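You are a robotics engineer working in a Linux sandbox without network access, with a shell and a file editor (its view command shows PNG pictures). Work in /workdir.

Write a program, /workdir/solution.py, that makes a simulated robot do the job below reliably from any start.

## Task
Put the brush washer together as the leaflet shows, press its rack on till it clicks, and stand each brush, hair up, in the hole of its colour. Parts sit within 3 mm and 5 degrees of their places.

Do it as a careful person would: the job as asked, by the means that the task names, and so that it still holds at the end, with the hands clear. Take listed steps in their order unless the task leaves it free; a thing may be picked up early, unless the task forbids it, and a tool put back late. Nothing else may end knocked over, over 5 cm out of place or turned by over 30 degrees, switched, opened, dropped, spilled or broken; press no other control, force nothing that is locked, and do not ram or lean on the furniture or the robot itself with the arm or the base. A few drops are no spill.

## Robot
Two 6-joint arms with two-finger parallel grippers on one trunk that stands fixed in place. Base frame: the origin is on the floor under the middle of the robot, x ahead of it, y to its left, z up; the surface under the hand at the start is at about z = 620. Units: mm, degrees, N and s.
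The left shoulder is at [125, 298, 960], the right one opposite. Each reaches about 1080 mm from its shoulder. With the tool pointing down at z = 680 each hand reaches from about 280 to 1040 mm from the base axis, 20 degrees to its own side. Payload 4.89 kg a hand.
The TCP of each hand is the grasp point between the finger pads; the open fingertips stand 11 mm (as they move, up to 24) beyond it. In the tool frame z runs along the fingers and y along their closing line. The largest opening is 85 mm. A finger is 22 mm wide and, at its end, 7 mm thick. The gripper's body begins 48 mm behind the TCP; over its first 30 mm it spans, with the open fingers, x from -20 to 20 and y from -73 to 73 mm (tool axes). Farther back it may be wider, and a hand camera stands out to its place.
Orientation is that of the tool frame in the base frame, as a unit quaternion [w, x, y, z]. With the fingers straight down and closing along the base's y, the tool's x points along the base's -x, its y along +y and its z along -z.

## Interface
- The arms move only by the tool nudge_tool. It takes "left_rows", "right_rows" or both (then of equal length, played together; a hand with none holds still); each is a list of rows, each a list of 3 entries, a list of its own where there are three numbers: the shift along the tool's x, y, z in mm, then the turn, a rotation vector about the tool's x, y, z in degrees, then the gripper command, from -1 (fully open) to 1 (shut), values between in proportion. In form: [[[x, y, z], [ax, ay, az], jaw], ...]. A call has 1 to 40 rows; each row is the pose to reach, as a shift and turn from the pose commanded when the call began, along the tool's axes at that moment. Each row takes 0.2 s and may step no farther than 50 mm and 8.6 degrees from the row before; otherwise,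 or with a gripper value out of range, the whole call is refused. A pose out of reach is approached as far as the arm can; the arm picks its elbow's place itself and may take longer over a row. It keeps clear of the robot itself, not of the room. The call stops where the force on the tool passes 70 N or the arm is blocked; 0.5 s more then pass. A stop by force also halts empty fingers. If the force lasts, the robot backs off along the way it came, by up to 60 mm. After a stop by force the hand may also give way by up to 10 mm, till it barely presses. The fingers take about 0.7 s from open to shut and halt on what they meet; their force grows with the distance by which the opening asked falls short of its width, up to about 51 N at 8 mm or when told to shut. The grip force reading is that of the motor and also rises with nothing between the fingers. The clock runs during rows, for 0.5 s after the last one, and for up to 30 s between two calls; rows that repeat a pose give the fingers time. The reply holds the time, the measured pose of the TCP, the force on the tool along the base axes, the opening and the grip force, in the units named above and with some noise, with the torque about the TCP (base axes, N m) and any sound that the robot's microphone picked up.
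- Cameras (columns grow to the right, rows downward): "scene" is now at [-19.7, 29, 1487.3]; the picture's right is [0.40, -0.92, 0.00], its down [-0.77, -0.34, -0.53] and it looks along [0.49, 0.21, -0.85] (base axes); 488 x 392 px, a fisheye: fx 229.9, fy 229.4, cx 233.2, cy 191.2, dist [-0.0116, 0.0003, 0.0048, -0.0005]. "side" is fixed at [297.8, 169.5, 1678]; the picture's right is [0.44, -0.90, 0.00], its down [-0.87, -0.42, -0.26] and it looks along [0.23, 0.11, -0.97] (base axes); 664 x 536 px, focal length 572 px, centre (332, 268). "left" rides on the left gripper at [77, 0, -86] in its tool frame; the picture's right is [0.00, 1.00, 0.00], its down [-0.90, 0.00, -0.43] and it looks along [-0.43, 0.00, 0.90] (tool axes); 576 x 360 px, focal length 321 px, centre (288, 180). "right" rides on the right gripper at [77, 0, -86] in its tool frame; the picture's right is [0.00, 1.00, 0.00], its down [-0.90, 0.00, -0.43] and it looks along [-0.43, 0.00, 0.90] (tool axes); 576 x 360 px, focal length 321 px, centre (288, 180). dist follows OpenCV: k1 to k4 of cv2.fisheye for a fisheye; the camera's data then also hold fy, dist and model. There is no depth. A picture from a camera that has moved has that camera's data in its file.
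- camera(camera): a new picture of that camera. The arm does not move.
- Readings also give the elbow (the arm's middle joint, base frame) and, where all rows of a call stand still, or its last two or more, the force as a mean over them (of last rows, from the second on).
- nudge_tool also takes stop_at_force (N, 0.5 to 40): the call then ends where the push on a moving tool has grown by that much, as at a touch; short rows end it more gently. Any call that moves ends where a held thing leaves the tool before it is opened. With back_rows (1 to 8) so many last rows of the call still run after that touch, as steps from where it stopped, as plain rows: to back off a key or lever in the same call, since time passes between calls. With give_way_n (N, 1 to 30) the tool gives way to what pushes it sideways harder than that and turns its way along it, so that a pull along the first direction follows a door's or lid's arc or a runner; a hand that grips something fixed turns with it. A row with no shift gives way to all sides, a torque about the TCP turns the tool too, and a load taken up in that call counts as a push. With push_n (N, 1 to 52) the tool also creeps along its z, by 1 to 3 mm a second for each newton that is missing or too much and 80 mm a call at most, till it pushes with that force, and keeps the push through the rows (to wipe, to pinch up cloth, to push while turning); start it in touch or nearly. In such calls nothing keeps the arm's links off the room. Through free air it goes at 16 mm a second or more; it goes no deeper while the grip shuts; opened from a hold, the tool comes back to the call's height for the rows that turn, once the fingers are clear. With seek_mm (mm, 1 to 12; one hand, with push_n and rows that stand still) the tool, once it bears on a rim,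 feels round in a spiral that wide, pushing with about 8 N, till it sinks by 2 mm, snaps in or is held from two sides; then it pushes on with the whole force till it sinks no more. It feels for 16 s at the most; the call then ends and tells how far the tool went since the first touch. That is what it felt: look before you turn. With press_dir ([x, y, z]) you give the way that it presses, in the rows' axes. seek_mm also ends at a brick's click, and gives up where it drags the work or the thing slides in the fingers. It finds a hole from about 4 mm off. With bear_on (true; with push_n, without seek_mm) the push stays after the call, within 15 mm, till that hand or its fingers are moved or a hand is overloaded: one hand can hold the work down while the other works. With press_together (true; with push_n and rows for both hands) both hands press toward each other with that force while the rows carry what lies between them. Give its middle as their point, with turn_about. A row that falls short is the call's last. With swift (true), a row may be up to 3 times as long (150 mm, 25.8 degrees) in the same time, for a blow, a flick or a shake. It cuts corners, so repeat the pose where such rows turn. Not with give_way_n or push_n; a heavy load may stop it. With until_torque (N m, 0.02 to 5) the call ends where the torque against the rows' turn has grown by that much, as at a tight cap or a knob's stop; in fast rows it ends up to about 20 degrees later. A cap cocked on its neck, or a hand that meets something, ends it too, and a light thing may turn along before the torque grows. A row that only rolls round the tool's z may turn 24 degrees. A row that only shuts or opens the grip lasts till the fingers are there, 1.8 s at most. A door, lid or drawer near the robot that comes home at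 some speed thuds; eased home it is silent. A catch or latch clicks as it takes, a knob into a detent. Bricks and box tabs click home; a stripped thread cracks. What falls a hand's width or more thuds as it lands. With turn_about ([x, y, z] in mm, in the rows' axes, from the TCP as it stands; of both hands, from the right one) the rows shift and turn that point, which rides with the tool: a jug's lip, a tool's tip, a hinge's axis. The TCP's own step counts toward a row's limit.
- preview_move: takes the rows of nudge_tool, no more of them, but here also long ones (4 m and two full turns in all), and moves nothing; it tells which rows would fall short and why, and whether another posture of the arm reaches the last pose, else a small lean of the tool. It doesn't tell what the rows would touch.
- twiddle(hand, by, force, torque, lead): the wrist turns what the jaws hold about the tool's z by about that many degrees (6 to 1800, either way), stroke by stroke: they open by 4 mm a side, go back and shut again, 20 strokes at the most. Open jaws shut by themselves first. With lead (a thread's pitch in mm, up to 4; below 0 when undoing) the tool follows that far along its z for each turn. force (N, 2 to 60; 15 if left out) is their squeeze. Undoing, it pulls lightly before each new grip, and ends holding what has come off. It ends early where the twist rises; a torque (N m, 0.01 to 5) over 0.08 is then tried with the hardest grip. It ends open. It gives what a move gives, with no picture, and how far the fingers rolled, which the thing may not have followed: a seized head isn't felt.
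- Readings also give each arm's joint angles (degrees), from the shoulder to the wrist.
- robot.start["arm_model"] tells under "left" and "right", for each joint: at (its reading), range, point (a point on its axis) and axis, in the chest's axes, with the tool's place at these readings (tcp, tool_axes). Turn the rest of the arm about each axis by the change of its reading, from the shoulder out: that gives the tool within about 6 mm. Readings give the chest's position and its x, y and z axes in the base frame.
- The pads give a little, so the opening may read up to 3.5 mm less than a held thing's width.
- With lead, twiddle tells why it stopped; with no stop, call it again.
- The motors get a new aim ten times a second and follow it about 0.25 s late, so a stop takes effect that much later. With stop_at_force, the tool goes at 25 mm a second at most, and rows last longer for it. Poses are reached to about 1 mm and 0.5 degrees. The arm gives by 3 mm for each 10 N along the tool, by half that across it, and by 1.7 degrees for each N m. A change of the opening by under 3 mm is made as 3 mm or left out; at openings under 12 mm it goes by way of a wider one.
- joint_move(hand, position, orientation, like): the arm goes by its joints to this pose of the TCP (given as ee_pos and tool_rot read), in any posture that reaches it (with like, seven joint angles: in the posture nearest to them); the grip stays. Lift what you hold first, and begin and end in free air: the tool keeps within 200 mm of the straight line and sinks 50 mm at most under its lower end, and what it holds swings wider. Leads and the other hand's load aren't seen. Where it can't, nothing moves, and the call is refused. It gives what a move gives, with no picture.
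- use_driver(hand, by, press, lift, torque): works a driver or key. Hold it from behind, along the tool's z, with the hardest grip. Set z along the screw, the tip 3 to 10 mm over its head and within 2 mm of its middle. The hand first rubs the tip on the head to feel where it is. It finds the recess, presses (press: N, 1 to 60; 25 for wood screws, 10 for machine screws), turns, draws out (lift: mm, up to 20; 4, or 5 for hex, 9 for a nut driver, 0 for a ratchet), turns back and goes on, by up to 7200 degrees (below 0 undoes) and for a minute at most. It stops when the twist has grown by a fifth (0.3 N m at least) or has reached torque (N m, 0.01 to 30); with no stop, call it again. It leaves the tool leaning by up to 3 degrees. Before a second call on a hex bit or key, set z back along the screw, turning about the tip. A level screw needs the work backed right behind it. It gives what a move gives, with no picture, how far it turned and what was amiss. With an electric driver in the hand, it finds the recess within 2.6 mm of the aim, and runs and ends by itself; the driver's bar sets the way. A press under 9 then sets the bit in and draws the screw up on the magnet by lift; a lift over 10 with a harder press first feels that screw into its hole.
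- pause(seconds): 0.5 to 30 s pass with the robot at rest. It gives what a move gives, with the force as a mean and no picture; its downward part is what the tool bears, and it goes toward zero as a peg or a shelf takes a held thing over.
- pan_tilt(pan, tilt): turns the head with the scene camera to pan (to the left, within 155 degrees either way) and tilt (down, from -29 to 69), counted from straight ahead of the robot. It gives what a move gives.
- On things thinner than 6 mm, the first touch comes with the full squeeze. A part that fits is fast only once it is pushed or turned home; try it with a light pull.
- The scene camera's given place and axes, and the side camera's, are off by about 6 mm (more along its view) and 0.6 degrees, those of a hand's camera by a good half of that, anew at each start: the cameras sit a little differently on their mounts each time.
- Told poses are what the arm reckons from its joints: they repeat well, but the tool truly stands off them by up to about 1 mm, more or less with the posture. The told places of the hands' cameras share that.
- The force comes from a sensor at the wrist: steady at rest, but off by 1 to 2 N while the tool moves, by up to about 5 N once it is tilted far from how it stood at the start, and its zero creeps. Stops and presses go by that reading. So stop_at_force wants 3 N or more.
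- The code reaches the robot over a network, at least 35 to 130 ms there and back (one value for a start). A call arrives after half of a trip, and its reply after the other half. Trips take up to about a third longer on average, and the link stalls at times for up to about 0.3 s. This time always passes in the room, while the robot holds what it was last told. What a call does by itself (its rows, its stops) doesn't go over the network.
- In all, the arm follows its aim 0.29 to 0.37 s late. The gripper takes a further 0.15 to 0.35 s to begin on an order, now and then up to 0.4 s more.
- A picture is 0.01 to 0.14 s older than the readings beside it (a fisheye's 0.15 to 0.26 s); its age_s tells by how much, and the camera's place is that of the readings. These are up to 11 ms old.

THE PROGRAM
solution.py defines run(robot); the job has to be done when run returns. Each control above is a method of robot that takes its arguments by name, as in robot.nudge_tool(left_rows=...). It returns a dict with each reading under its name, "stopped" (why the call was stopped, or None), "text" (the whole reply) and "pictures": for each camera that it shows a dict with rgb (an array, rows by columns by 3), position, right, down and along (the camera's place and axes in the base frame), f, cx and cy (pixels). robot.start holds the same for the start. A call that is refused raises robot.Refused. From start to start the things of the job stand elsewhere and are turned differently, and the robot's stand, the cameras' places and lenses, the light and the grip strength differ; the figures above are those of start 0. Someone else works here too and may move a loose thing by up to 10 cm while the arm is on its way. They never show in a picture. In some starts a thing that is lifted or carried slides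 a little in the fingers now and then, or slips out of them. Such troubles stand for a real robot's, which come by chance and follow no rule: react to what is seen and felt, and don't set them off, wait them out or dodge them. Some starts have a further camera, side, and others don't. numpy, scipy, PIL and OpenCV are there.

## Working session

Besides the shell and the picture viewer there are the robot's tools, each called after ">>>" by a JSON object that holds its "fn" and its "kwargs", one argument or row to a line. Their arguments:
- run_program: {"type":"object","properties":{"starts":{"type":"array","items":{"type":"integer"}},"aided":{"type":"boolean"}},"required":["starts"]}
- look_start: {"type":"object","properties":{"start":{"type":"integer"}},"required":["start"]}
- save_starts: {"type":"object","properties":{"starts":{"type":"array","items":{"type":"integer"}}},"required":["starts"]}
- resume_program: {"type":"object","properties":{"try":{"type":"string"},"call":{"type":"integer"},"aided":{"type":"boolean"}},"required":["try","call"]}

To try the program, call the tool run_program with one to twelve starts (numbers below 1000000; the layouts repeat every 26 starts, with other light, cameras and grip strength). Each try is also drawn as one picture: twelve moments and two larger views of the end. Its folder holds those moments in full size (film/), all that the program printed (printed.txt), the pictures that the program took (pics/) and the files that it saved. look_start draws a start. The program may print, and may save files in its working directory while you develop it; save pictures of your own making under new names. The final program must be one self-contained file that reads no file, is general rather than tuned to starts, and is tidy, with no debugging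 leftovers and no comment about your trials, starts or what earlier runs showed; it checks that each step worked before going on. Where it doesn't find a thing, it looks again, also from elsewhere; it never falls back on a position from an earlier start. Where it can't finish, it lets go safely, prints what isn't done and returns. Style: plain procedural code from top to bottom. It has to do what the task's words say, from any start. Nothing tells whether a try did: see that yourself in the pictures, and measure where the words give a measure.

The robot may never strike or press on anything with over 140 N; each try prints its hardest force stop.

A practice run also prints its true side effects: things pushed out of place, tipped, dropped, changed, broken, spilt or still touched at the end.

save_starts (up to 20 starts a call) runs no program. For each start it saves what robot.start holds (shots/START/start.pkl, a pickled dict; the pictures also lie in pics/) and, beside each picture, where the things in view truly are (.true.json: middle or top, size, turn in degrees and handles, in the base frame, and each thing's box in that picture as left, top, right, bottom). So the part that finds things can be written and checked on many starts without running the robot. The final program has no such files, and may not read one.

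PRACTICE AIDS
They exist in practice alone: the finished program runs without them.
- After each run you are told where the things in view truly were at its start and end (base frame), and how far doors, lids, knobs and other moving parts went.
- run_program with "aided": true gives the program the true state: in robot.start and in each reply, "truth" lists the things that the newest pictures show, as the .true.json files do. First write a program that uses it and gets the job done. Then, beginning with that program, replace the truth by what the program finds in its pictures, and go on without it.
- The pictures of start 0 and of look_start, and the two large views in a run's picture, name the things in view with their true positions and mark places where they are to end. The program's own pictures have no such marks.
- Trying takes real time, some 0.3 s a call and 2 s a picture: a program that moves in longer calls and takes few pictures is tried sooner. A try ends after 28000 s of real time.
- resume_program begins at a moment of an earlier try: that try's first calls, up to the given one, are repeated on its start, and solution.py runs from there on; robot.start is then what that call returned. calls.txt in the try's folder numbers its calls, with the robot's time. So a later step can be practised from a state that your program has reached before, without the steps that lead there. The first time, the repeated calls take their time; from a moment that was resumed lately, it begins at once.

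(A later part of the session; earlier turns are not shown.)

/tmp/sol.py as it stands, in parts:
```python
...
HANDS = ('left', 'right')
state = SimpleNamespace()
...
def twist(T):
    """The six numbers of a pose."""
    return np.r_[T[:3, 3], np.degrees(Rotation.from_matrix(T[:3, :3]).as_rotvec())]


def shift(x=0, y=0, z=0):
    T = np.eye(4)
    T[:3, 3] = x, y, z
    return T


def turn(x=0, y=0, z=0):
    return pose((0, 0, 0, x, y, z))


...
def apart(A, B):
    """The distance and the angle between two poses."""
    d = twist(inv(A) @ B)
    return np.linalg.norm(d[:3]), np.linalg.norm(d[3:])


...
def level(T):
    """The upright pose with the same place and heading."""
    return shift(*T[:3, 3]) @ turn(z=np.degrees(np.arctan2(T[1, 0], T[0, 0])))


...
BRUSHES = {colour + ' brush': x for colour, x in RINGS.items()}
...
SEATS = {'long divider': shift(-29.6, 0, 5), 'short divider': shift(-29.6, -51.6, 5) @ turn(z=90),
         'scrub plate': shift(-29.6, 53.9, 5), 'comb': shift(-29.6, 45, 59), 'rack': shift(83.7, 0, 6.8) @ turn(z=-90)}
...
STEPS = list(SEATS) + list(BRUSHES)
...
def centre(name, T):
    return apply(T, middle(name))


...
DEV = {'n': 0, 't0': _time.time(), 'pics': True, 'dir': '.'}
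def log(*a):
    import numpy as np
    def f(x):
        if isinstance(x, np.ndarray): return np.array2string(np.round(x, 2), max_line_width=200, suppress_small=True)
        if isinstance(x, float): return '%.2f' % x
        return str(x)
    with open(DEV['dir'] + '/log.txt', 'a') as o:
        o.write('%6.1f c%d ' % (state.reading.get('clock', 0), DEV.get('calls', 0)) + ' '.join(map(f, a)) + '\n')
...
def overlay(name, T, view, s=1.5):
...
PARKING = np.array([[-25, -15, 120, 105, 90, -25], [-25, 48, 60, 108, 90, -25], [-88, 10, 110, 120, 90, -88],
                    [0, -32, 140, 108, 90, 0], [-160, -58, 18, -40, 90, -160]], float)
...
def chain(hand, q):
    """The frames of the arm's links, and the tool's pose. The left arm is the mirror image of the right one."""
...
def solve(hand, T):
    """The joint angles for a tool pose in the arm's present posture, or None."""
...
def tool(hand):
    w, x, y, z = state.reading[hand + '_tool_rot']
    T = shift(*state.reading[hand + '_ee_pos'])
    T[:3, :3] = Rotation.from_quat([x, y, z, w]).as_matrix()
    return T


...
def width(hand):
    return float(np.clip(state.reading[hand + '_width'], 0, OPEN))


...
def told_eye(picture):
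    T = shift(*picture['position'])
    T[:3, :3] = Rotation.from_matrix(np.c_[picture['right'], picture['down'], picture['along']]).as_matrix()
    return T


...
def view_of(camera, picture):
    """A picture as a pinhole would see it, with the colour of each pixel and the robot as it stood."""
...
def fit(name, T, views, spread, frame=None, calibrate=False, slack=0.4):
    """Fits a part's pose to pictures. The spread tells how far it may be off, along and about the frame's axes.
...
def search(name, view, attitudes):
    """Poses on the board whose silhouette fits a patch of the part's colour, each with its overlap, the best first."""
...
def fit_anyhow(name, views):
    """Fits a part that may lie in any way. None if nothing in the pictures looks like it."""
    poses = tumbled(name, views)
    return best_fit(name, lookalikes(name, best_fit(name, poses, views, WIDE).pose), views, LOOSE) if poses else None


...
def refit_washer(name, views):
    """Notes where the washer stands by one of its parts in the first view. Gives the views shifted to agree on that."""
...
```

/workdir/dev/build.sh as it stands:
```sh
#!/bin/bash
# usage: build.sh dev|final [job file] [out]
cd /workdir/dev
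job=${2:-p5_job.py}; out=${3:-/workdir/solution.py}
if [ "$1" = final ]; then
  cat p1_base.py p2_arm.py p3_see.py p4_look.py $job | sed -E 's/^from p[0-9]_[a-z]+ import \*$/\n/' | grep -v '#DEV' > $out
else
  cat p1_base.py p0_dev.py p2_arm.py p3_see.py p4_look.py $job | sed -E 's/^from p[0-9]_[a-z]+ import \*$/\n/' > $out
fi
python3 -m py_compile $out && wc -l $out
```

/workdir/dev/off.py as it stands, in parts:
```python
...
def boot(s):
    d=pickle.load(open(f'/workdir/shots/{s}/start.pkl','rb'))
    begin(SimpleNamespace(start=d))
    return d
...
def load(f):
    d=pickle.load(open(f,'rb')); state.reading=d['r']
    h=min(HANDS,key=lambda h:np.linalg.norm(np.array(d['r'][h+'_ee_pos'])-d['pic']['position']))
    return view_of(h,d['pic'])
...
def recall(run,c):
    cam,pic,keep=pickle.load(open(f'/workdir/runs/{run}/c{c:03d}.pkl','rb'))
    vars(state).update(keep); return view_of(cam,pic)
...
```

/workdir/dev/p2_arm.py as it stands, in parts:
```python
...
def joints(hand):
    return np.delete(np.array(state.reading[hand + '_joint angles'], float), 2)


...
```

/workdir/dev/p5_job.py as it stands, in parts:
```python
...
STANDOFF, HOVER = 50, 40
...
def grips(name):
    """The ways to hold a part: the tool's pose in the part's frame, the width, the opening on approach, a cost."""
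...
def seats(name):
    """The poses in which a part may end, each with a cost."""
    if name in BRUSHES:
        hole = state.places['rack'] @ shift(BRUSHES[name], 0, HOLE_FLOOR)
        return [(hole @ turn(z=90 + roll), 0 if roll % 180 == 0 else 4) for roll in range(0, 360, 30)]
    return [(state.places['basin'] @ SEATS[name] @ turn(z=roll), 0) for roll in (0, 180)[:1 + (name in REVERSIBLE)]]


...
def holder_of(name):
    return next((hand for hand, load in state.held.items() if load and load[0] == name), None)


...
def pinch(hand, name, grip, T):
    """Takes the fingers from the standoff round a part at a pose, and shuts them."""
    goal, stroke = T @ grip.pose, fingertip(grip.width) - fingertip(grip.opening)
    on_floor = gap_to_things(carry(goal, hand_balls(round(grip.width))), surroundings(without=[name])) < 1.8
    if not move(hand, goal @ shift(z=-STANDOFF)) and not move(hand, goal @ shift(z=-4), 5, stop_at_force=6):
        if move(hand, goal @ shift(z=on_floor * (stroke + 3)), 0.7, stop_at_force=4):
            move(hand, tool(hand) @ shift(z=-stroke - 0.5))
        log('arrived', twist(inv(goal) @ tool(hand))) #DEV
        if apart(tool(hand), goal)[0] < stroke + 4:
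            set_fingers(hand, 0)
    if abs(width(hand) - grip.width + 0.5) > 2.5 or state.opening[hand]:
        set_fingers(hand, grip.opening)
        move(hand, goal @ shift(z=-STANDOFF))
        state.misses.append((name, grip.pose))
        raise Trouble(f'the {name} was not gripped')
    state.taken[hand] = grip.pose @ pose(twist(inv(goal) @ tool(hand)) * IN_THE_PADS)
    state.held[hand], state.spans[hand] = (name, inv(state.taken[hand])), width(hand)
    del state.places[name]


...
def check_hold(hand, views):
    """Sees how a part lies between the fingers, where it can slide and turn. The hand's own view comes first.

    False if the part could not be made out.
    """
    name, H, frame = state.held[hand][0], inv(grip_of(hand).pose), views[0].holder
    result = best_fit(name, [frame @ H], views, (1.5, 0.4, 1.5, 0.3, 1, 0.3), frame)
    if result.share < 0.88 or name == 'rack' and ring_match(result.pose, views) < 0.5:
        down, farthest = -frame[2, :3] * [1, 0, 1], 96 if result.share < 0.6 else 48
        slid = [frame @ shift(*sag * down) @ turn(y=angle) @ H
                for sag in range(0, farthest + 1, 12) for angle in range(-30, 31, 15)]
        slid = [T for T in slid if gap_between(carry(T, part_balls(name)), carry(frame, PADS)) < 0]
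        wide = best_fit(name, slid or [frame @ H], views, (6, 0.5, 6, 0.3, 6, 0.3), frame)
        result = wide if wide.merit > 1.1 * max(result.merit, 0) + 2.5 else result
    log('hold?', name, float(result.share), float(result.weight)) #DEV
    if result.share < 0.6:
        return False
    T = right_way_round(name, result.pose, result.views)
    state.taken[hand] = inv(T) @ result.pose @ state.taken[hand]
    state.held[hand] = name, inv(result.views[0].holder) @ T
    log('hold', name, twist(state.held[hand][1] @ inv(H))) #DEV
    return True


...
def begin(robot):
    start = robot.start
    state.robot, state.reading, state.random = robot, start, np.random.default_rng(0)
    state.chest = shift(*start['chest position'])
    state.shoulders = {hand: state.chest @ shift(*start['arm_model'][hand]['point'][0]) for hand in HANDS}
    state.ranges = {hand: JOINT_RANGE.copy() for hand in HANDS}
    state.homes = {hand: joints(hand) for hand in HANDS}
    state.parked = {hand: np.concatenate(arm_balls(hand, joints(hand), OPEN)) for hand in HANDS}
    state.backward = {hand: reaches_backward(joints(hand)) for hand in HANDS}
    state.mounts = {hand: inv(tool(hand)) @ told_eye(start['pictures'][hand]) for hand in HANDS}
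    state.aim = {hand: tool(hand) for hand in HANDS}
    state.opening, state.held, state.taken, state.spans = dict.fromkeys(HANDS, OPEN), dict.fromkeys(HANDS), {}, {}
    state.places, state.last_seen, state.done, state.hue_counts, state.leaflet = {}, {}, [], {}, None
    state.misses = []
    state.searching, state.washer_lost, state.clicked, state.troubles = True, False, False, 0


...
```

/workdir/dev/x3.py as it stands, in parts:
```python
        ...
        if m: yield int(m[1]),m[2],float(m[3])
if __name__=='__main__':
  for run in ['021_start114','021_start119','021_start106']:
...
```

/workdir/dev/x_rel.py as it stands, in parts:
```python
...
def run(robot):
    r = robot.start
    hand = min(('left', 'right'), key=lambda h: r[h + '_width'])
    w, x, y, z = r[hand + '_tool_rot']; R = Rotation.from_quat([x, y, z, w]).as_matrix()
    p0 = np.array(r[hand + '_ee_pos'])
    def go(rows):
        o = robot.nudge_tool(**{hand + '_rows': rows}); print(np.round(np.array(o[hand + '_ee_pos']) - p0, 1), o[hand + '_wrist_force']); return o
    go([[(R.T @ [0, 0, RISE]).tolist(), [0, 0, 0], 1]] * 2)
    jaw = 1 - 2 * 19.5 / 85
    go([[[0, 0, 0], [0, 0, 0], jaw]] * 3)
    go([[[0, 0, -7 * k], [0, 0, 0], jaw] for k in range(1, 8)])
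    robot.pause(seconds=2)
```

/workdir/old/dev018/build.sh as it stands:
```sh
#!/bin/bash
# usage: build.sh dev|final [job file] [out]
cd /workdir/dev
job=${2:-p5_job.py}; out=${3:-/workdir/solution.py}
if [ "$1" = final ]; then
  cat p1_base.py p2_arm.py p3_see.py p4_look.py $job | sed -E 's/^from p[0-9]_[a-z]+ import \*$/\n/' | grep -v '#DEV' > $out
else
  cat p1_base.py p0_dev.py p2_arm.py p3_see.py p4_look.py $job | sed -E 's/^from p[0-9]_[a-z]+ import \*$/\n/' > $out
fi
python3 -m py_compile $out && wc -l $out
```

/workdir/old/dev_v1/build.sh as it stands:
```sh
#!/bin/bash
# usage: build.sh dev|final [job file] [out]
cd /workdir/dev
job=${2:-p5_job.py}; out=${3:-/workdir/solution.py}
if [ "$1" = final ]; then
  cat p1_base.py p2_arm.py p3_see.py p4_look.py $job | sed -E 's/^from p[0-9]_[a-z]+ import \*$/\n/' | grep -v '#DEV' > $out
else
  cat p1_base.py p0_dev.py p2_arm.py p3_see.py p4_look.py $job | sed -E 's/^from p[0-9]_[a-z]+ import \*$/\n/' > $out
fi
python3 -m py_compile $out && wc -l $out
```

View /tmp/a.png

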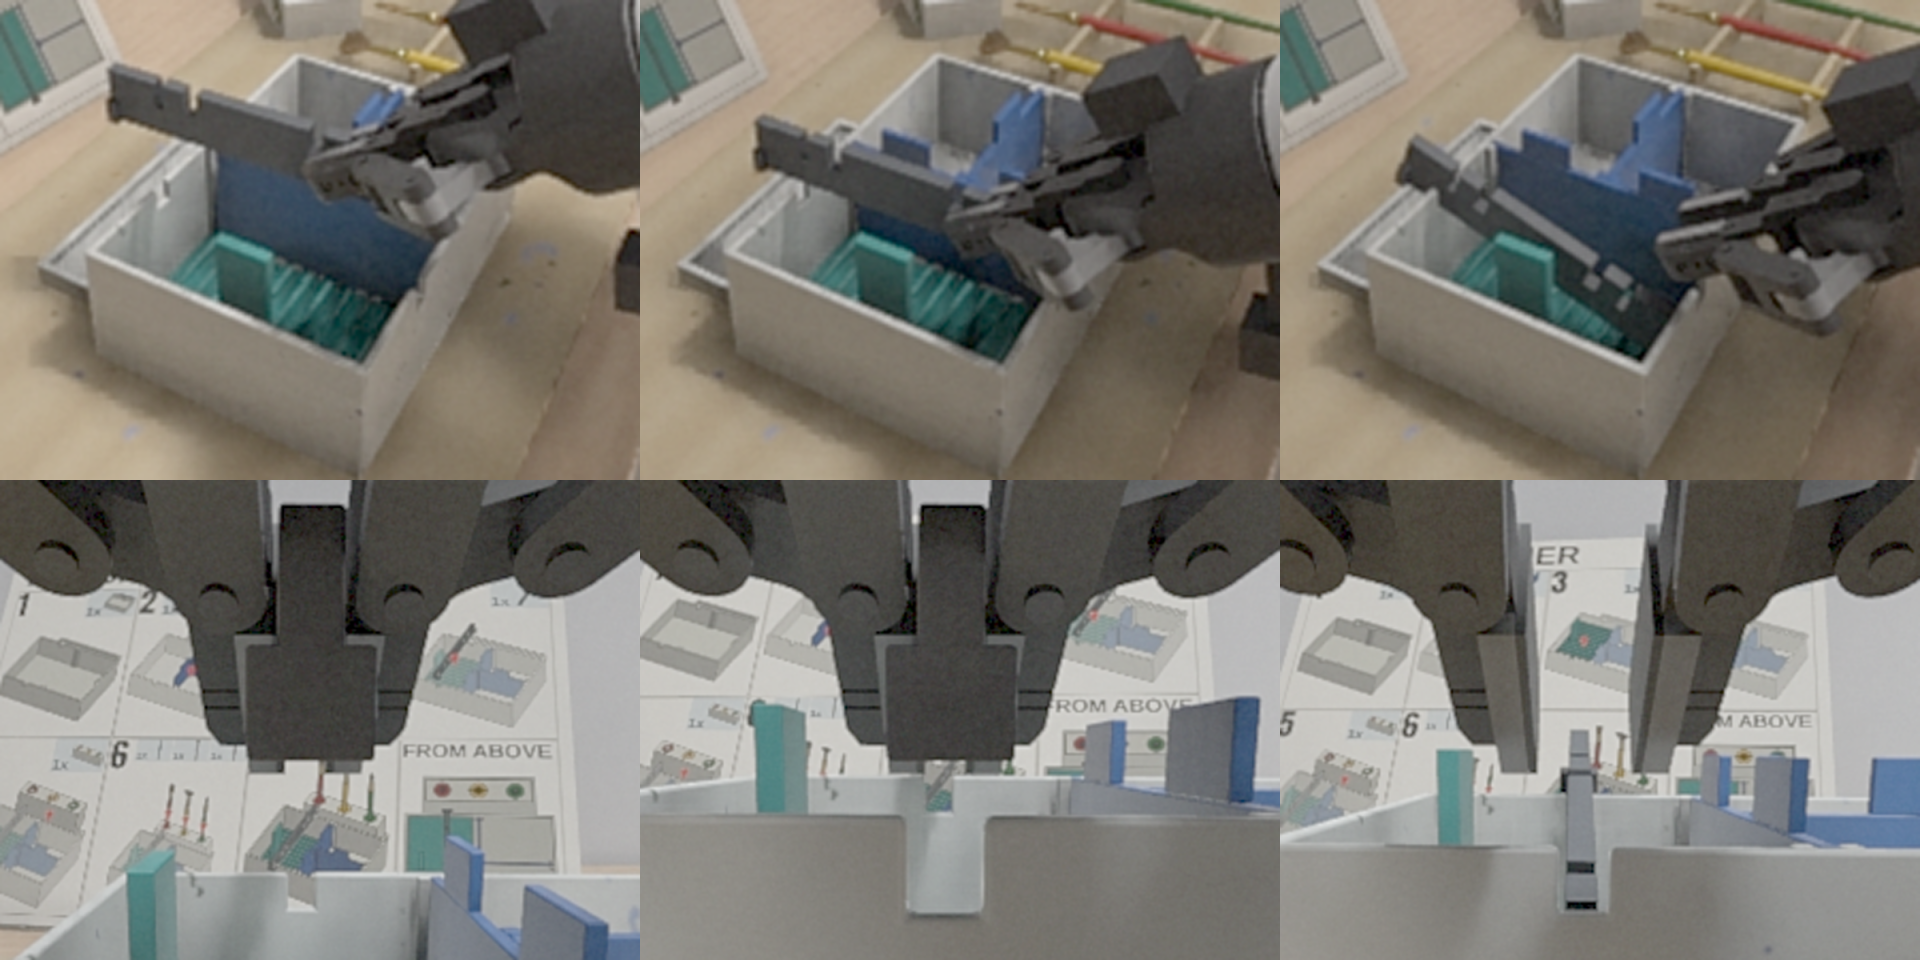

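>>> {"fn": "save_starts", "kwargs": {
  "starts": [441,418]
}}

```text
shots/441: start.pkl, pics/000_scene.true.json, pics/000_right.true.json, pics/000_left.true.json, pics/000_side.true.json
shots/418: start.pkl, pics/000_scene.true.json, pics/000_right.true.json, pics/000_left.true.json, pics/000_side.true.json
```

```bash
cd /workdir/runs/046_start441 && python3 - <<'E'
import glob,re,json
fs=sorted(glob.glob('pics/*.png'),key=lambda f:int(re.search(r'(\d+)_',f)[1]))
calls=[l.split() for l in open('calls.txt') if 'camera' in l]
fs=[f for f in fs if not f.startswith('pics/000')]
for c,f in list(zip(calls,fs))[:14]+[x for x in zip(calls,fs) if 185<int(x[0][0])<236]:
    j=json.load(open(f[:-3]+'json')); print(c[0],f,j['position'],j['along'])
E
cat /workdir/dev/mk_resume.py; grep -h -E "offset|hold|peck|seated|down|left comb" /workdir/runs/045_start409/log.txt | head -0; for d in /workdir/runs/0{29,35,42,45}_*; do s=${d##*start}; echo -n "$s L$((s%26)): "; grep -h " hold comb" $d/log.txt | sed -E 's/.*hold comb//' | tr '\n' ' '; echo; done
```

```text
3 pics/003_right.png [493.6, -50.9, 1044.2] [0.3766, 0.212, -0.9019]
8 pics/010_right.png [515.0, -75.7, 923.8] [0.3463, 0.3506, -0.8701]
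11 pics/014_right.png [538.1, 87.9, 923.8] [0.2458, -0.4237, -0.8718]
15 pics/020_right.png [679.0, -56.1, 924.4] [-0.4246, 0.2451, -0.8715]
20 pics/027_left.png [227.4, 208.0, 1039.9] [0.7149, -0.4111, -0.5656]
23 pics/030_left.png [227.4, 208.0, 1039.9] [0.7149, -0.4111, -0.5656]
26 pics/034_left.png [356.6, 398.4, 1079.7] [0.415, -0.7125, -0.566]
30 pics/040_right.png [605.3, -195.9, 1054.2] [0.4757, 0.475, -0.7403]
33 pics/044_right.png [556.2, 179.7, 1100.8] [0.1138, 0.4171, -0.9017]
36 pics/048_right.png [484.6, -364.9, 1101.1] [0.3709, 0.2186, -0.9026]
39 pics/052_right.png [641.0, 123.3, 881.6] [0.1542, 0.5868, -0.7949]
42 pics/056_right.png [564.6, 296.6, 881.9] [0.529, -0.3062, -0.7915]
47 pics/062_right.png [661.9, 126.9, 821.0] [0.0539, 0.4316, -0.9005]
56 pics/073_left.png [334.5, 380.6, 966.9] [0.4826, -0.8258, -0.2918]
189 pics/223_right.png [504.0, 193.1, 922.5] [0.3015, 0.5316, -0.7915]
192 pics/227_right.png [476.3, 382.0, 920.6] [0.433, -0.4277, -0.7935]
196 pics/231_right.png [579.8, 288.5, 909.8] [-0.155, 0.0948, -0.9834]
206 pics/242_left.png [365.0, 376.6, 1042.4] [0.4316, -0.7444, -0.5096]
208 pics/244_right.png [401.0, 44.4, 745.2] [0.9842, 0.0052, -0.1768]
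209 pics/245_left.png [365.0, 376.6, 1042.4] [0.4315, -0.7444, -0.5096]
213 pics/249_right.png [401.4, 43.1, 708.8] [0.9871, 0.0048, -0.1602]
214 pics/250_left.png [365.0, 376.6, 1042.4] [0.4315, -0.7445, -0.5096]
222 pics/259_right.png [361.9, 43.7, 718.3] [0.9864, 0.0041, -0.1645]
223 pics/260_left.png [365.0, 376.6, 1042.4] [0.4315, -0.7445, -0.5096]
228 pics/265_right.png [437.7, 41.8, 910.2] [0.6074, 0.0001, -0.7944]
231 pics/269_right.png [589.1, -70.8, 907.7] [-0.1577, 0.5891, -0.7925]
234 pics/272_right.png [599.7, -73.7, 1100.9] [-0.1144, 0.417, -0.9017]
"""usage: mk_resume.py pickle [extra python line]: builds solution.py that goes on from a saved state"""
import sys,subprocess
s=open('/workdir/dev/p5_job.py').read()
s=s.replace("    begin(robot)\n    try:\n        get_bearings()\n        for name in STEPS:\n",
 f"    import pickle\n    vars(state).update(pickle.load(open({sys.argv[1]!r}, 'rb'))[2]); state.robot = robot\n    try:\n        {sys.argv[2] if sys.argv[2:] else 'pass'}\n        for name in [n for n in STEPS if n not in state.done]:\n")
assert 'import pickle' in s
open('/workdir/dev/x_resume.py','w').write(s)
subprocess.run(['/workdir/dev/build.sh','dev','x_resume.py'])
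260 L0:  [-0.04  0.01  0.45 -0.3   0.01 -0.04]  [ 0.03  0.09 -0.12 -0.16 -0.06 -0.01] 
261 L1:  [-0.04  0.06  0.25 -0.12 -0.35 -0.13]  [ 0.03  0.02 -0.25 -0.05  0.15 -0.04] 
263 L3:  [-0.    0.16 -0.47  0.21 -0.07 -0.05]  [-0.15  0.09  0.23  0.23 -0.4  -0.22] 
267 L7:  [-0.63 -0.03 -0.07 -0.29 -0.37  0.15]  [-0.04 -0.09 -0.02 -0.29 -0.01  0.16] 
272 L12:  [ 0.22  0.04 -0.24 -0.19 -0.3   0.02]  [ 0.04  0.07 -0.11 -0.11  0.09  0.02] 
276 L16:  [ 0.03 -0.32 -0.25 -0.2  -0.34 -0.17]  [-0.02 -0.37  0.12 -0.31 -0.19 -0.23] 
281 L21:  [-0.03  0.23 -0.14 -0.02  0.32  0.1 ]  [ 0.11  0.3  -0.05  0.04 -0.2   0.18] 
285 L25:  [-0.32  0.27  0.22  0.26  0.36 -0.28]  [-0.52  0.27  0.71  0.21  0.15  0.11]  [-0.02  0.12  0.09 -0.15 -0.14  0.12]  [ 0.18  0.3  -0.52 -0.08 -0.17  0.14] 
341 L3:  [-0.04  0.36 -0.32  0.08 -0.24 -0.01]  [-0.    0.29  0.04 -0.06 -0.15 -0.02] 
344 L6:  [-0.27  0.02  0.07 -0.15 -0.18 -0.25]  [-0.01  0.03  0.   -0.   -0.08 -0.18] 
347 L9:  [-0.06 -0.01  0.12 -0.15 -0.34 -0.26]  [-0.02  0.    0.08 -0.18 -0.02 -0.31] 
354 L16:  [-0.22 -0.14  0.6  -0.3   0.29 -0.06]  [ 0.09 -0.14 -0.51 -0.16  0.06 -0.23] 
357 L19: 
359 L21:  [-1.03  0.13  0.33  0.1   1.96 -0.06]  [-0.34  0.03  0.51  0.13  0.55 -0.01] 
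357 L19: 
367 L3:  [ 0.05 -0.08  2.29 -0.15 -0.29 -0.11]  [-0.03 -0.13  0.08 -0.11 -0.03 -0.11] 
372 L8:  [ 0.1   0.14 -0.78 -0.04 -0.05 -0.02]  [ 0.08  0.19 -0.07 -0.    0.25 -0.02] 
380 L16:  [ 0.05 -0.01 -0.04 -0.25 -0.11  0.18]  [-0.03  0.05 -0.07 -0.2  -0.14  0.16] 
383 L19:  [ 0.32  0.48 -0.92 -0.1  -0.12  0.12]  [ 0.71  0.32  0.02 -0.01 -0.47 -0.2 ]  [-0.49  0.32  0.25  0.01  0.4  -0.14]  [33.68  0.7  29.57 -0.08 -6.49  0.13]  [ 5.29  0.48 18.78 -0.16  2.1   0.18]  [ 0.44  0.72 -1.63 -0.03 -0.44  0.13]  [-0.48  0.36  1.87 -0.32  0.33  0.12]  [-0.97  0.59  0.98 -0.13 -3.41  0.01]  [ 0.3   0.69 -0.26 -0.11 -0.19 -0.09] 
390 L0:  [ 0.03 -0.07  0.56 -0.24  0.15 -0.12]  [ 0.   -0.03 -0.04 -0.14 -0.11 -0.06] 
393 L3:  [-0.21  0.45 -0.02 -0.01 -0.31 -0.02]  [-0.01  0.37  0.05  0.02 -0.06 -0.04] 
398 L8:  [ 0.29  0.13  0.12 -0.01 -0.03 -0.11]  [-0.07  0.09  0.03 -0.06 -0.12 -0.12] 
406 L16:  [-0.03 -0.15 -0.03 -0.17  0.22  0.02]  [-0.07 -0.01  0.48 -0.09 -0.07  0.03] 
407 L17:  [ 0.02  0.    0.24  0.07  0.28 -0.28]  [ 0.38 -0.21 -0.18 -0.36 -0.4  -0.18]  [ 0.05 -0.24 -0.04 -0.34 -0.31 -0.19] 
409 L19:  [ 0.33  0.11  0.22 -0.24 -0.27 -0.11]  [ 0.02  0.1  -0.19 -0.22  0.02 -0.12] 
```

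```bash
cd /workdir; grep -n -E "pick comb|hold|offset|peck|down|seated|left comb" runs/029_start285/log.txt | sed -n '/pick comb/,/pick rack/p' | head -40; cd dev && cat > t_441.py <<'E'
from off import *
R='/workdir/runs/046_start441/pics/'
d=boot(441); told=dict(state.mounts); state.reading=dict(d)
def put(h,T,w):
    q=Rotation.from_matrix(T[:3,:3]).as_quat(); state.reading[h+'_tool_rot']=[q[3],*q[:3]]; state.reading[h+'_ee_pos']=T[:3,3].tolist()
    a=solve(h,T)
    if a is not None: state.reading[h+'_joint angles']=np.insert(a,2,0).tolist()
    state.reading[h+'_width']=w
def pic(f):
    j=json.load(open(R+f+'.json')); j['rgb']=cv2.imread(R+f+'.png')[:,:,::-1]; return j
def V(f,w=85):
    h=f.split('_')[1]; j=pic(f); put(h,told_eye(j)@inv(told[h]),w); return view_of(h,j)
state.board=state.places['basin']=shift(588+0,0,629)@turn(z=0)
state.searching=False
vs=[V(f) for f in ('010_right','014_right','020_right')]
r=fit('basin',state.places['basin'],vs,(5,5,2,.2,.2,1.5),calibrate=True); r=fit('basin',r.pose,vs,(2.5,2.5,1,.1,.1,.7),calibrate=True); print(r.share,twist(r.pose)); state.places['basin']=r.pose; state.board=level(r.pose)
put('right',chain('right',PARKING[0])[1],85)
vs=[V(f) for f in ('027_left','030_left','034_left')]
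r=fit('basin',state.places['basin'],vs,(.5,.5,.2,.02,.02,.15),calibrate=True); r=fit('basin',r.pose,vs,(.25,.25,.1,.01,.01,.07),calibrate=True); print(r.share,twist(r.pose))
for h in HANDS: print(h,twist(inv(told[h])@state.mounts[h]))
for n in STEPS[:3]: state.places[n]=state.places['basin']@SEATS[n]; state.done.append(n)
vs=[V(f) for f in ('223_right','227_right')]
res=fit_anyhow('comb',vs); print('stand',res.share,twist(res.pose),centre('comb',res.pose))
v=V('231_right',26); r2=fit('comb',res.pose,[v],(1.5,1.5,1,.5,.5,.7)); print(r2.share,r2.weight,centre('comb',r2.pose))
P=v.holder@shift(z=STANDOFF); G=inv(res.pose)@P; print('grip',twist(G))
g=min(grips('comb'),key=lambda g:np.abs(g.pose-G).max(0)@[30,30,30,1]); print('nearest',twist(g.pose),g.cost,g.opening)
if __name__=='__main__':
  state.taken['right']=g.pose; state.held['right']='comb',inv(g.pose); state.spans['right']=7
  for a,b in (('244_right','245_left'),('249_right','250_left')):
    V(b); va=V(a,7); vb=V(b); put('right',va.holder,7)
    views=refit_washer('basin',[va,vb]); print('basin',twist(state.places['basin']))
    seat=min((s for s,_ in seats('comb')),key=lambda s:apart(s,tool('right')@state.held['right'][1])[1])
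    print('before',twist(inv(seat)@tool('right')@state.held['right'][1]))
    print(check_hold('right',views)); print('after',twist(inv(seat)@tool('right')@state.held['right'][1]))
  print(open('/tmp/off/log.txt').read()[-2500:])
E
python3 t_441.py
```

```text
320: 428.2 c164 pick comb right 19.81 [  65.51   20.79   15.    -34.65 -106.65  106.65] 48
339: 493.2 c179 hold? comb 0.90 60.43
340: 493.2 c179 hold comb [-0.32  0.27  0.22  0.26  0.36 -0.28]
348: 503.4 c185 seated? comb [   8.77 -262.22   24.83  -23.61  -88.12  -23.8 ]
362: 521.3 c192 seated? comb [   8.14 -262.79   24.26  -24.74  -87.61  -24.9 ]
363: 521.3 c192 pick comb right 6.05 [  41.86    0.     17.98 -160.38   -0.     81.72] 26
397: 568.0 c212 seated? comb [-59.93 312.69 -58.51   0.55   0.03 -20.66]
398: 568.0 c212 pick comb right 3.51 [-18.     0.    30.48   0.   180.     0.  ] 26
412: 597.7 c223 hold? comb 0.88 30.67
413: 597.7 c223 hold comb [-0.52  0.27  0.71  0.21  0.15  0.11]
418: 625.5 c226 look left comb 490
425: 626.7 c230 hold? comb 0.89 69.93
426: 626.7 c230 hold comb [-0.02  0.12  0.09 -0.15 -0.14  0.12]
427: 626.7 c230 offset [-0.96 -0.05 52.19  0.38 -0.42 -0.28]
435: 631.5 c235 hold? comb 0.90 68.32
436: 631.5 c235 hold comb [ 0.18  0.3  -0.52 -0.08 -0.17  0.14]
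437: 631.5 c235 offset [-0.52  0.04 17.8  -0.39 -0.05 -0.15]
439: 633.5 c236 offset [-0.31  0.24 14.51  0.19 -0.05 -0.15]
441: 637.4 c237 down [ 0.5   0.34  3.51  0.19 -0.05 -0.15]
443: 640.1 c238 seated [ 0.57  0.44 -0.36  0.19 -0.17 -0.15]
452: 645.8 c244 left comb 0.96 91.17
453: 645.8 c244 seated? comb [ 0.31  0.71 -0.28  0.81 -0.06  0.26]
455: 645.8 c244 seated? rack [ 309.7    42.49    8.96   42.59  -99.79 -101.41]
482: 687.2 c255 seated? rack [ 309.08   41.93   11.14   42.32 -100.12 -100.51]
517: 731.9 c266 hold? rack 0.98 25.00
518: 731.9 c266 hold rack [ 0.12  0.23  0.23  0.12 -0.04  0.06]
550: 757.7 c270 hold? rack 0.98 26.00
551: 757.7 c270 hold rack [-0.04  0.21  0.19  0.11  0.07  0.07]
559: 768.9 c276 seated? rack [300.52  72.52  69.25  69.53  69.3  -69.37]
580: 786.9 c283 seated? rack [301.22  72.91  69.35  69.6   69.2  -69.37]
594: 808.8 c293 hold? rack 1.00 42.00
595: 808.8 c293 hold rack [-0.35  0.36  0.04  0.1  -0.24 -0.14]
608: 845.1 c301 hold? rack 0.96 67.60
609: 845.1 c301 hold rack [-1.2   0.29  1.39 -0.07  2.9  -0.01]
610: 845.1 c301 offset [ 2.81 -0.41 44.32 -0.46 -3.14 -0.5 ]
618: 849.8 c306 hold? rack 0.95 61.60
619: 849.8 c306 hold rack [-0.16  0.28  0.12 -0.04  0.29  0.02]
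620: 849.8 c306 offset [-0.11 -0.61 12.2  -0.13 -0.12  0.45]
622: 851.5 c307 offset [-0.22 -0.83  9.8  -0.07 -0.2  -0.04]
624: 854.6 c308 down [-0.03 -0.82  3.31 -0.13  0.06 -0.14]
0.9544788678265924 [587.49  -1.15 629.71   0.04  -0.18   0.12]
0.940132802616128 [587.43  -0.56 629.71   0.04  -0.18   0.22]
left [ 0.03 -2.4  -2.93 -0.1  -0.08  0.07]
right [ 2.06 -1.62  0.38 -0.08 -0.19 -0.22]
stand 0.9157041105514133 [549.42 307.25 713.26  24.49  87.44 -24.52] [562.24 299.46 713.29]
0.8321490290536415 23.640531283769803 [562.   298.78 713.3 ]
grip [-41.42   0.98  18.84   0.07 126.13   0.1 ]
nearest [-41.86   0.    17.98   0.   126.     0.  ] 0.875 26
basin [585.86  -0.98 629.7    0.02  -0.12   0.08]
before [ 1.56  2.45 51.79 -0.06 -0.14  0.22]
True
after [-0.51  1.81 51.5  -0.    1.1   0.35]
basin [585.18  -1.24 629.31  -0.14   0.35  -0.03]
before [-0.16  0.45 17.97  0.08 -0.34  0.44]
True
after [ 4.38  0.51 17.3  -0.12  0.15  0.44]
.29 -0.21  1.5   0.04] at [561.36  44.72 719.3    0.1  -13.49   0.42]
   0.0 c0   fit 47 comb 2 share 0.73 w 39 x [-2.44 -0.5   4.04 -0.03  0.49 -0.2 ] at [560.47  44.62 705.7   -0.26   0.51   0.42]
   0.0 c0   fit 48 comb 2 share 0.48 w 42 x [-8.32 -0.46  5.92 -0.04 -9.06 -0.1 ] at [563.51  44.65 705.75  -0.19   5.95   0.35]
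   0.0 c0   fit 49 comb 2 share 0.45 w 46 x [ 0.46 -0.33  9.93 -0.3  -7.08  0.05] at [553.85  44.9  686.04  -0.01  22.93   0.52]
   0.0 c0   fit 50 comb 2 share 0.31 w 59 x [ -0.48  -0.2  -12.25  -0.13   5.82  -0.25] at [548.51  45.   719.78  -0.11 -24.17   0.57]
   0.0 c0   fit 51 comb 2 share 0.52 w 47 x [-4.05  1.23 -0.99  0.17  1.37  0.19] at [560.08  46.13 708.2   -0.05 -13.62   0.04]
   0.0 c0   fit 52 comb 2 share 0.63 w 41 x [-9.14 -0.62 -0.57  0.04 -2.09 -0.25] at [561.71  44.42 703.67  -0.33  -2.08   0.39]
   0.0 c0   fit 53 comb 2 share 0.51 w 40 x [-3.08 -0.61  3.04  0.06 -0.46  0.1 ] at [554.62  44.36 685.63  -0.08  14.55   0.17]
   0.0 c0   fit 54 comb 2 share 0.49 w 46 x [-8.78 -0.29  2.07 -0.15 -6.87 -0.15] at [553.99  44.79 686.09  -0.25  23.15   0.45]
   0.0 c0   fit 55 comb 2 share 0.44 w 66 x [ 2.62  0.01 -0.59 -0.15  5.6  -0.22] at [555.19  45.19 698.8   -0.07 -24.39   0.56]
   0.0 c0   fit 56 comb 2 share 0.47 w 56 x [ 2.   -0.13  4.44 -0.06  0.16 -0.06] at [561.48  44.97 689.05  -0.08 -14.83   0.37]
   0.0 c0   fit 57 comb 2 share 0.48 w 41 x [ -5.77   0.18   4.81  -0.16 -11.39  -0.04] at [570.54  45.43 693.1   -0.02 -11.38   0.44]
   0.0 c0   fit 58 comb 2 share 0.46 w 32 x [-2.87  0.12  2.81 -0.04 -7.12 -0.08] at [560.06  45.15 677.95  -0.18   7.9    0.34]
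   0.0 c0   fit 59 comb 2 share 0.59 w 27 x [ 6.66 -0.11 -6.75 -0.05  9.08  0.02] at [522.83  44.75 659.6   -0.16  39.09   0.28]
   0.0 c0   fit 60 comb 2 share 0.46 w 57 x [-3.65  0.37 -4.52 -0.11 -3.08 -0.18] at [559.2   45.53 700.72  -0.06 -33.06   0.52]
   0.0 c0   fit 61 comb 2 share 0.42 w 62 x [-3.33 -0.01 -3.27 -0.01  2.99 -0.12] at [555.99  44.98 683.74  -0.16 -12.     0.38]
   0.0 c0   fit 62 comb 2 share 0.49 w 48 x [-5.5  -0.26 -2.11  0.08  0.52  0.01] at [556.83  44.65 675.71  -0.15   0.54   0.21]
   0.0 c0   fit 63 comb 2 share 0.50 w 35 x [ -3.4   -0.03  -1.24  -0.08 -11.71   0.12] at [563.08  45.13 672.32   0.02   3.3    0.29]
   0.0 c0   fit 64 comb 2 share 0.39 w 32 x [-6.86  0.02 -3.36 -0.11 -0.22  0.2 ] at [543.25  45.18 660.25   0.05  29.8    0.28]
   0.0 c0 hold? comb 0.73 38.97
   0.0 c0 hold comb [-2.38 -0.65  4.05 -0.03  0.49 -0.2 ]
```

```bash
cd /workdir/dev && grep -n -E "hold|washer" -B1 /tmp/off/log.txt | cut -c1-170; cat > t_441b.py <<'E'
from t_441 import *
state.taken['right']=g.pose; state.held['right']='comb',inv(g.pose); state.spans['right']=7
ims=[]
for a,b in (('244_right','245_left'),('249_right','250_left')):
    V(b); va=V(a,7); vb=V(b); put('right',va.holder,7)
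    views=refit_washer('basin',[va,vb])
    T=tool('right')@inv(g.pose)
    ims+=[overlay('comb',T,views[0],2.5)[0:520,420:1020],overlay('comb',T,views[1],5)[850:1370,1050:1950]]
    for dx in (0,4,8,12):
        U=shift(dx)@T; f=fit('comb',U,views,(1.5,.4,1.5,.3,1,.3),views[0].holder); print(a,dx,'%.2f %.0f %.1f'%(f.share,f.weight,f.merit),twist(inv(T)@f.pose))
cv2.imwrite('/tmp/a.png',np.concatenate([np.concatenate(ims[:2],1),np.concatenate(ims[2:],1)],0))
E
python3 t_441b.py | tail -8
```

```text
21-   0.0 c0   fit 21 basin 2 share 0.89 w 167 x [-1.57  0.19 -0.01 -0.02  0.06 -0.05] at [585.89  -0.97 629.7    0.02  -0.12   0.08]
22:   0.0 c0 washer basin 0.89 167.40
--
43-   0.0 c0   fit 42 comb 2 share 0.40 w 47 x [-8.13 -0.04  3.91 -0.3  -4.87 -0.07] at [556.98  46.62 692.76  -0.06  24.86   0.59]
44:   0.0 c0 hold? comb 0.76 35.57
45:   0.0 c0 hold comb [ 0.48 -0.75 -1.72 -0.14  1.24 -0.03]
46-   0.0 c0   fit 43 basin 2 share 0.89 w 134 x [-0.37 -0.14 -0.36 -0.16  0.48 -0.1 ] at [585.2   -1.21 629.35  -0.14   0.35  -0.03]
47:   0.0 c0 washer basin 0.89 133.62
--
68-   0.0 c0   fit 64 comb 2 share 0.39 w 32 x [-6.86  0.02 -3.36 -0.11 -0.22  0.2 ] at [543.25  45.18 660.25   0.05  29.8    0.28]
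69:   0.0 c0 hold? comb 0.73 38.97
70:   0.0 c0 hold comb [-2.38 -0.65  4.05 -0.03  0.49 -0.2 ]
244_right 0 0.76 36 9.2 [-2.12 -0.41 -0.32  0.06  1.24  0.14]
244_right 4 0.72 39 8.6 [ 4.37 -0.25 -0.86  0.05  0.61  0.19]
244_right 8 0.84 39 13.1 [ 9.93 -0.26 -0.37 -0.18  1.1   0.31]
244_right 12 0.77 40 11.0 [11.16 -0.15 -0.54 -0.12  1.19  0.01]
249_right 0 0.69 37 6.9 [ 1.91 -0.11 -0.4  -0.07  1.26  0.29]
249_right 4 0.65 40 6.1 [ 3.32 -0.43 -1.48 -0.09  0.65  0.13]
249_right 8 0.74 39 9.5 [ 9.97 -0.26 -1.48 -0.01  0.78  0.32]
249_right 12 0.77 39 10.7 [11.2  -0.3  -1.79 -0.13  0.95 -0.01]
```

View /tmp/a.png

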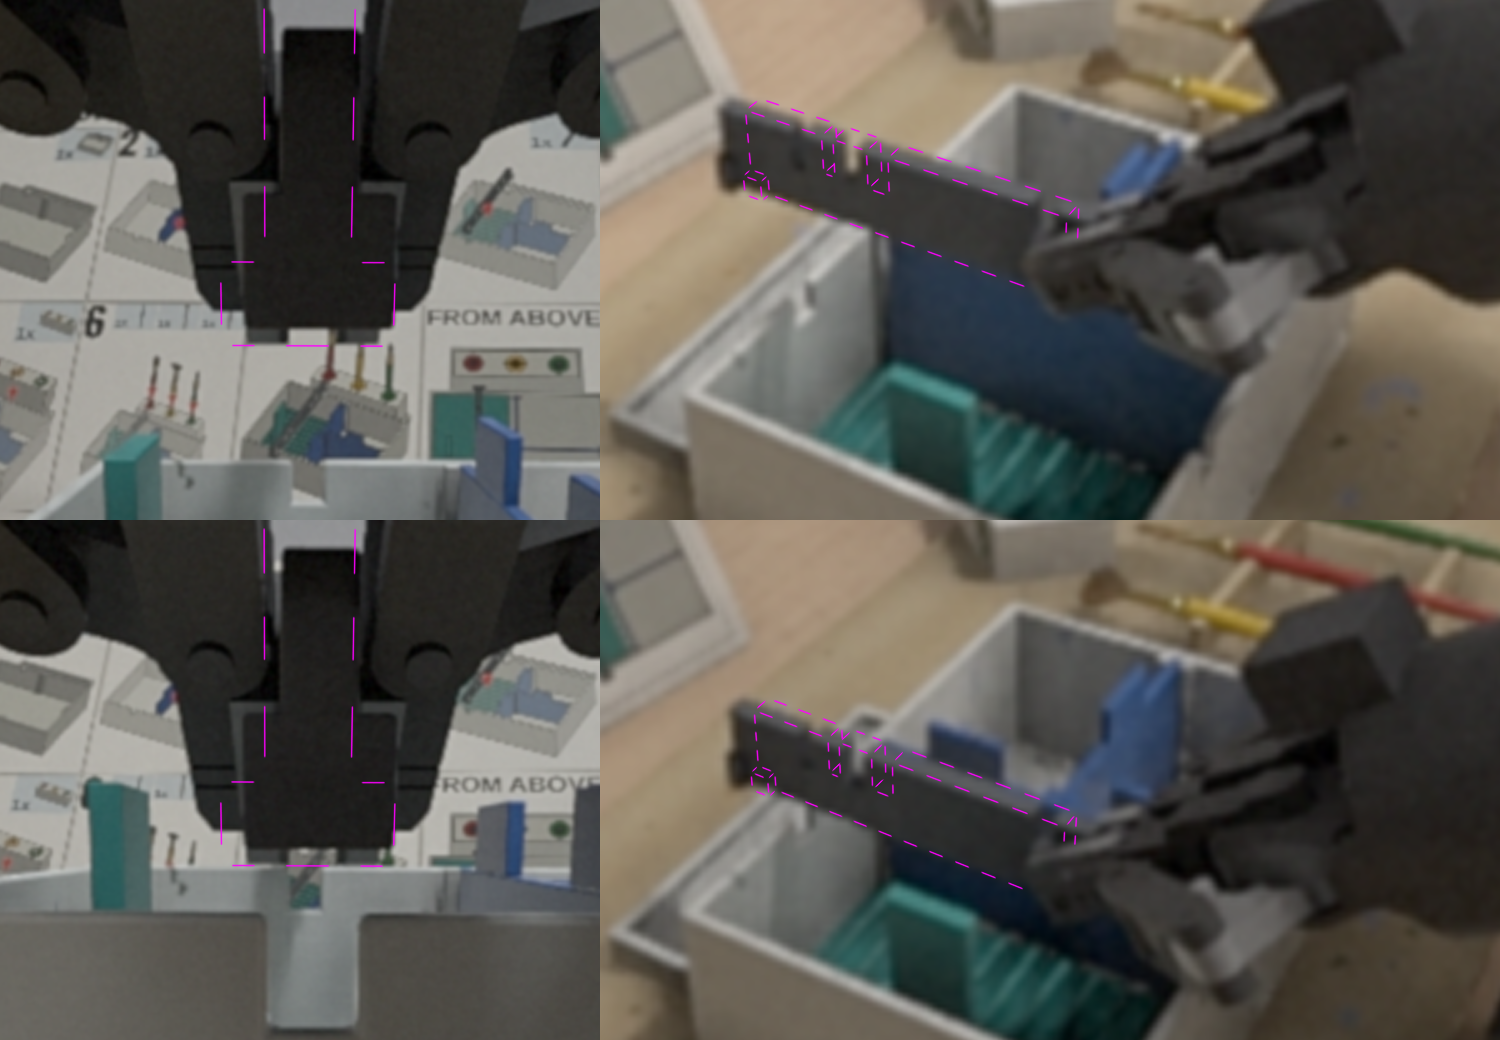

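```bash
cd /workdir/dev && python3 - <<'E'
s=open('p5_job.py').read()
old="""        down, farthest = -frame[2, :3] * [1, 0, 1], 96 if result.share < 0.6 else 48
        slid = [frame @ shift(*sag * down) @ turn(y=angle) @ H
                for sag in range(0, farthest + 1, 12) for angle in range(-30, 31, 15)]
"""
new="""        now, then, farthest = -frame[2, :3], state.down_when_taken[hand], 96 if result.share < 0.6 else 48
        downs = np.linspace(now, then, 1 + int(2.5 * np.linalg.norm(now - then))) * [1, 0, 1]
        sags = [np.zeros(3)] + [sag * down for down in downs for sag in range(12, farthest + 1, 12)]
        slid = [frame @ shift(*sag) @ turn(y=angle) @ H for sag in sags for angle in range(-30, 31, 15)]
"""
assert old in s; s=s.replace(old,new)
old="""    state.held[hand], state.spans[hand] = (name, inv(state.taken[hand])), width(hand)
"""
new=old+"""    state.down_when_taken[hand] = -tool(hand)[2, :3]
"""
assert old in s; s=s.replace(old,new)
old="""    state.misses = []
"""
new="""    state.misses, state.down_when_taken = [], {}
"""
assert old in s; s=s.replace(old,new)
old="""    False if the part could not be made out.
"""
new="""    It may have slid in any direction that has been down since it was taken. False if it could not be made out.
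"""
assert old in s; s=s.replace(old,new)
open('p5_job.py','w').write(s)
E
sed -i "s/state.spans\['right'\]=7$/state.spans['right']=7; state.down_when_taken['right']=-P[2,:3]/" t_441.py
python3 t_441.py | grep -E "^(before|after|True|False)"; grep -E "hold" /tmp/off/log.txt; python3 - <<'E'
import re
L=[l for l in open('/tmp/off/log.txt') if ' comb 2 ' in l or 'hold?' in l]
grp=[]
for l in L:
    if 'hold?' in l:
        print('first',grp[0]); 
        for g in sorted(grp[1:],key=lambda g:-g[0])[:5]: print('  ',g)
        grp=[]
    else:
        m=re.search(r'share (\S+) w (\d+).* at (\[.*\])',l); grp.append((round((float(m[1])-.5)*int(m[2]),1),m[1],m[3]))
E
```

```text
before [ 1.56  2.45 51.79 -0.06 -0.14  0.22]
True
after [13.26  1.3  50.04 -0.22  0.8   0.33]
before [13.62 -0.06 16.88 -0.18 -0.59  0.41]
True
after [13.17  0.8  16.63 -0.15 -0.51  0.26]
   0.0 c0 hold? comb 0.85 40.05
   0.0 c0 hold comb [-6.16 -1.23 10.34  0.    0.94 -0.2 ]
   0.0 c0 hold? comb 0.77 39.31
   0.0 c0 hold comb [ 0.38 -0.26 -0.25  0.11  0.08 -0.09]
first (42.8, '0.92', '[549.42 307.25 713.26  24.5   87.44 -24.53]')
   (42.8, '0.92', '[549.42 307.25 713.26  24.49  87.44 -24.52]')
   (15.3, '0.64', '[ 574.91  291.43  713.33 -109.26   31.38  108.99]')
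   (14.0, '0.85', '[569.27  45.5  738.84  -0.2    0.68   0.41]')
   (13.6, '0.85', '[569.18  45.59 738.6   -0.24   0.71   0.44]')
   (13.6, '0.85', '[568.71  45.68 739.63  -0.26   1.16   0.41]')
first (10.5, '0.77', '[569.29  44.78 705.02  -0.24  -0.2    0.24]')
   (13.0, '0.81', '[569.02  44.33 705.52  -0.32   0.53   0.36]')
   (13.0, '0.81', '[569.16  44.26 705.49  -0.35   0.53   0.31]')
   (13.0, '0.81', '[569.25  44.23 705.47  -0.33   0.55   0.29]')
   (12.6, '0.80', '[569.16  44.25 705.38  -0.34   0.58   0.33]')
   (10.8, '0.77', '[569.49  44.21 704.58  -0.22  -0.3    0.39]')
```

```bash
cd /workdir/dev && cat > t_holds.py <<'E'
from off import *
import re,copy
from multiprocessing import Pool
DEV['pics']=False
def one(run):
    out=[]; d='/workdir/runs/'+run
    DEV['dir']='/tmp/off/'+run; os.makedirs(DEV['dir'],exist_ok=True)
    L=open(d+'/log.txt').read().split('\n'); snaps=[int(f[-7:-4]) for f in sorted(glob.glob(d+'/c???.pkl'))]
    for l in L:
        m=re.search(r' c(\d+) hold\? (.*) (\S+) (\S+)$',l)
        if not m: continue
        c,name=int(m[1]),m[2]
        if c not in snaps: continue
        res=[]
        for new in (0,1):
            cs=[c-1,c] if c-1 in snaps else [c]
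            vs=[recall(run,k) for k in cs]; hand=holder_of(name)
            if hand is None or vs[0].camera!=hand: break
            then=None
            for k in reversed([k for k in snaps if k<cs[0]]):
                cam,pic,keep=pickle.load(open(d+'/c%03d.pkl'%k,'rb'))
                if not keep['held'][hand]:
                    w,x,y,z=keep['reading'][hand+'_tool_rot']; then=-Rotation.from_quat([x,y,z,w]).as_matrix()[2]; break
            now=-vs[0].holder[2,:3]
            if np.linalg.norm(now-then)<.4: break
            state.down_when_taken={hand:then if new else now}; state.random=np.random.default_rng(1)
            H=state.held[hand][1]
            try:
                if any('c%d washer'%c in x for x in L): vs=refit_washer('rack' if name in BRUSHES else 'basin',vs)
            except Trouble: break
            ok=check_hold(hand,vs); res.append((ok,twist(state.held[hand][1]@inv(H))))
        if len(res)==2: out.append((run,c,name,float(m[3]),res))
    return out
runs=[os.path.basename(d) for r in ('029','035','042','045') for d in glob.glob('/workdir/runs/%s_*'%r)]
with Pool(os.cpu_count()) as p: R=sum(p.map(one,runs,1),[])
print(len(R),'checks;',sum(r[3]<.88 for r in R),'with a low share')
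for run,c,name,sh,(a,b) in R:
    if a[0]!=b[0] or np.abs(a[1]-b[1]).max()>1.5: print(run,c,name,sh,a,b)
E
nproc; time timeout 560 python3 t_holds.py
```

```text
2
222 checks; 23 with a low share
042_start367 267 rack 0.54 (False, array([ 0.,  0.,  0.,  0., -0., -0.])) (True, array([42.43, -0.06, 28.18,  0.07, -6.06, -0.  ]))
042_start367 269 rack 0.88 (True, array([ -40.77,    0.18,   43.17, -140.44,    0.1 , -112.58])) (True, array([42.26, -0.06, 28.45,  0.  , -5.85, -0.03]))
real	2m20.778s
user	4m28.183s
sys	0m2.688s
```

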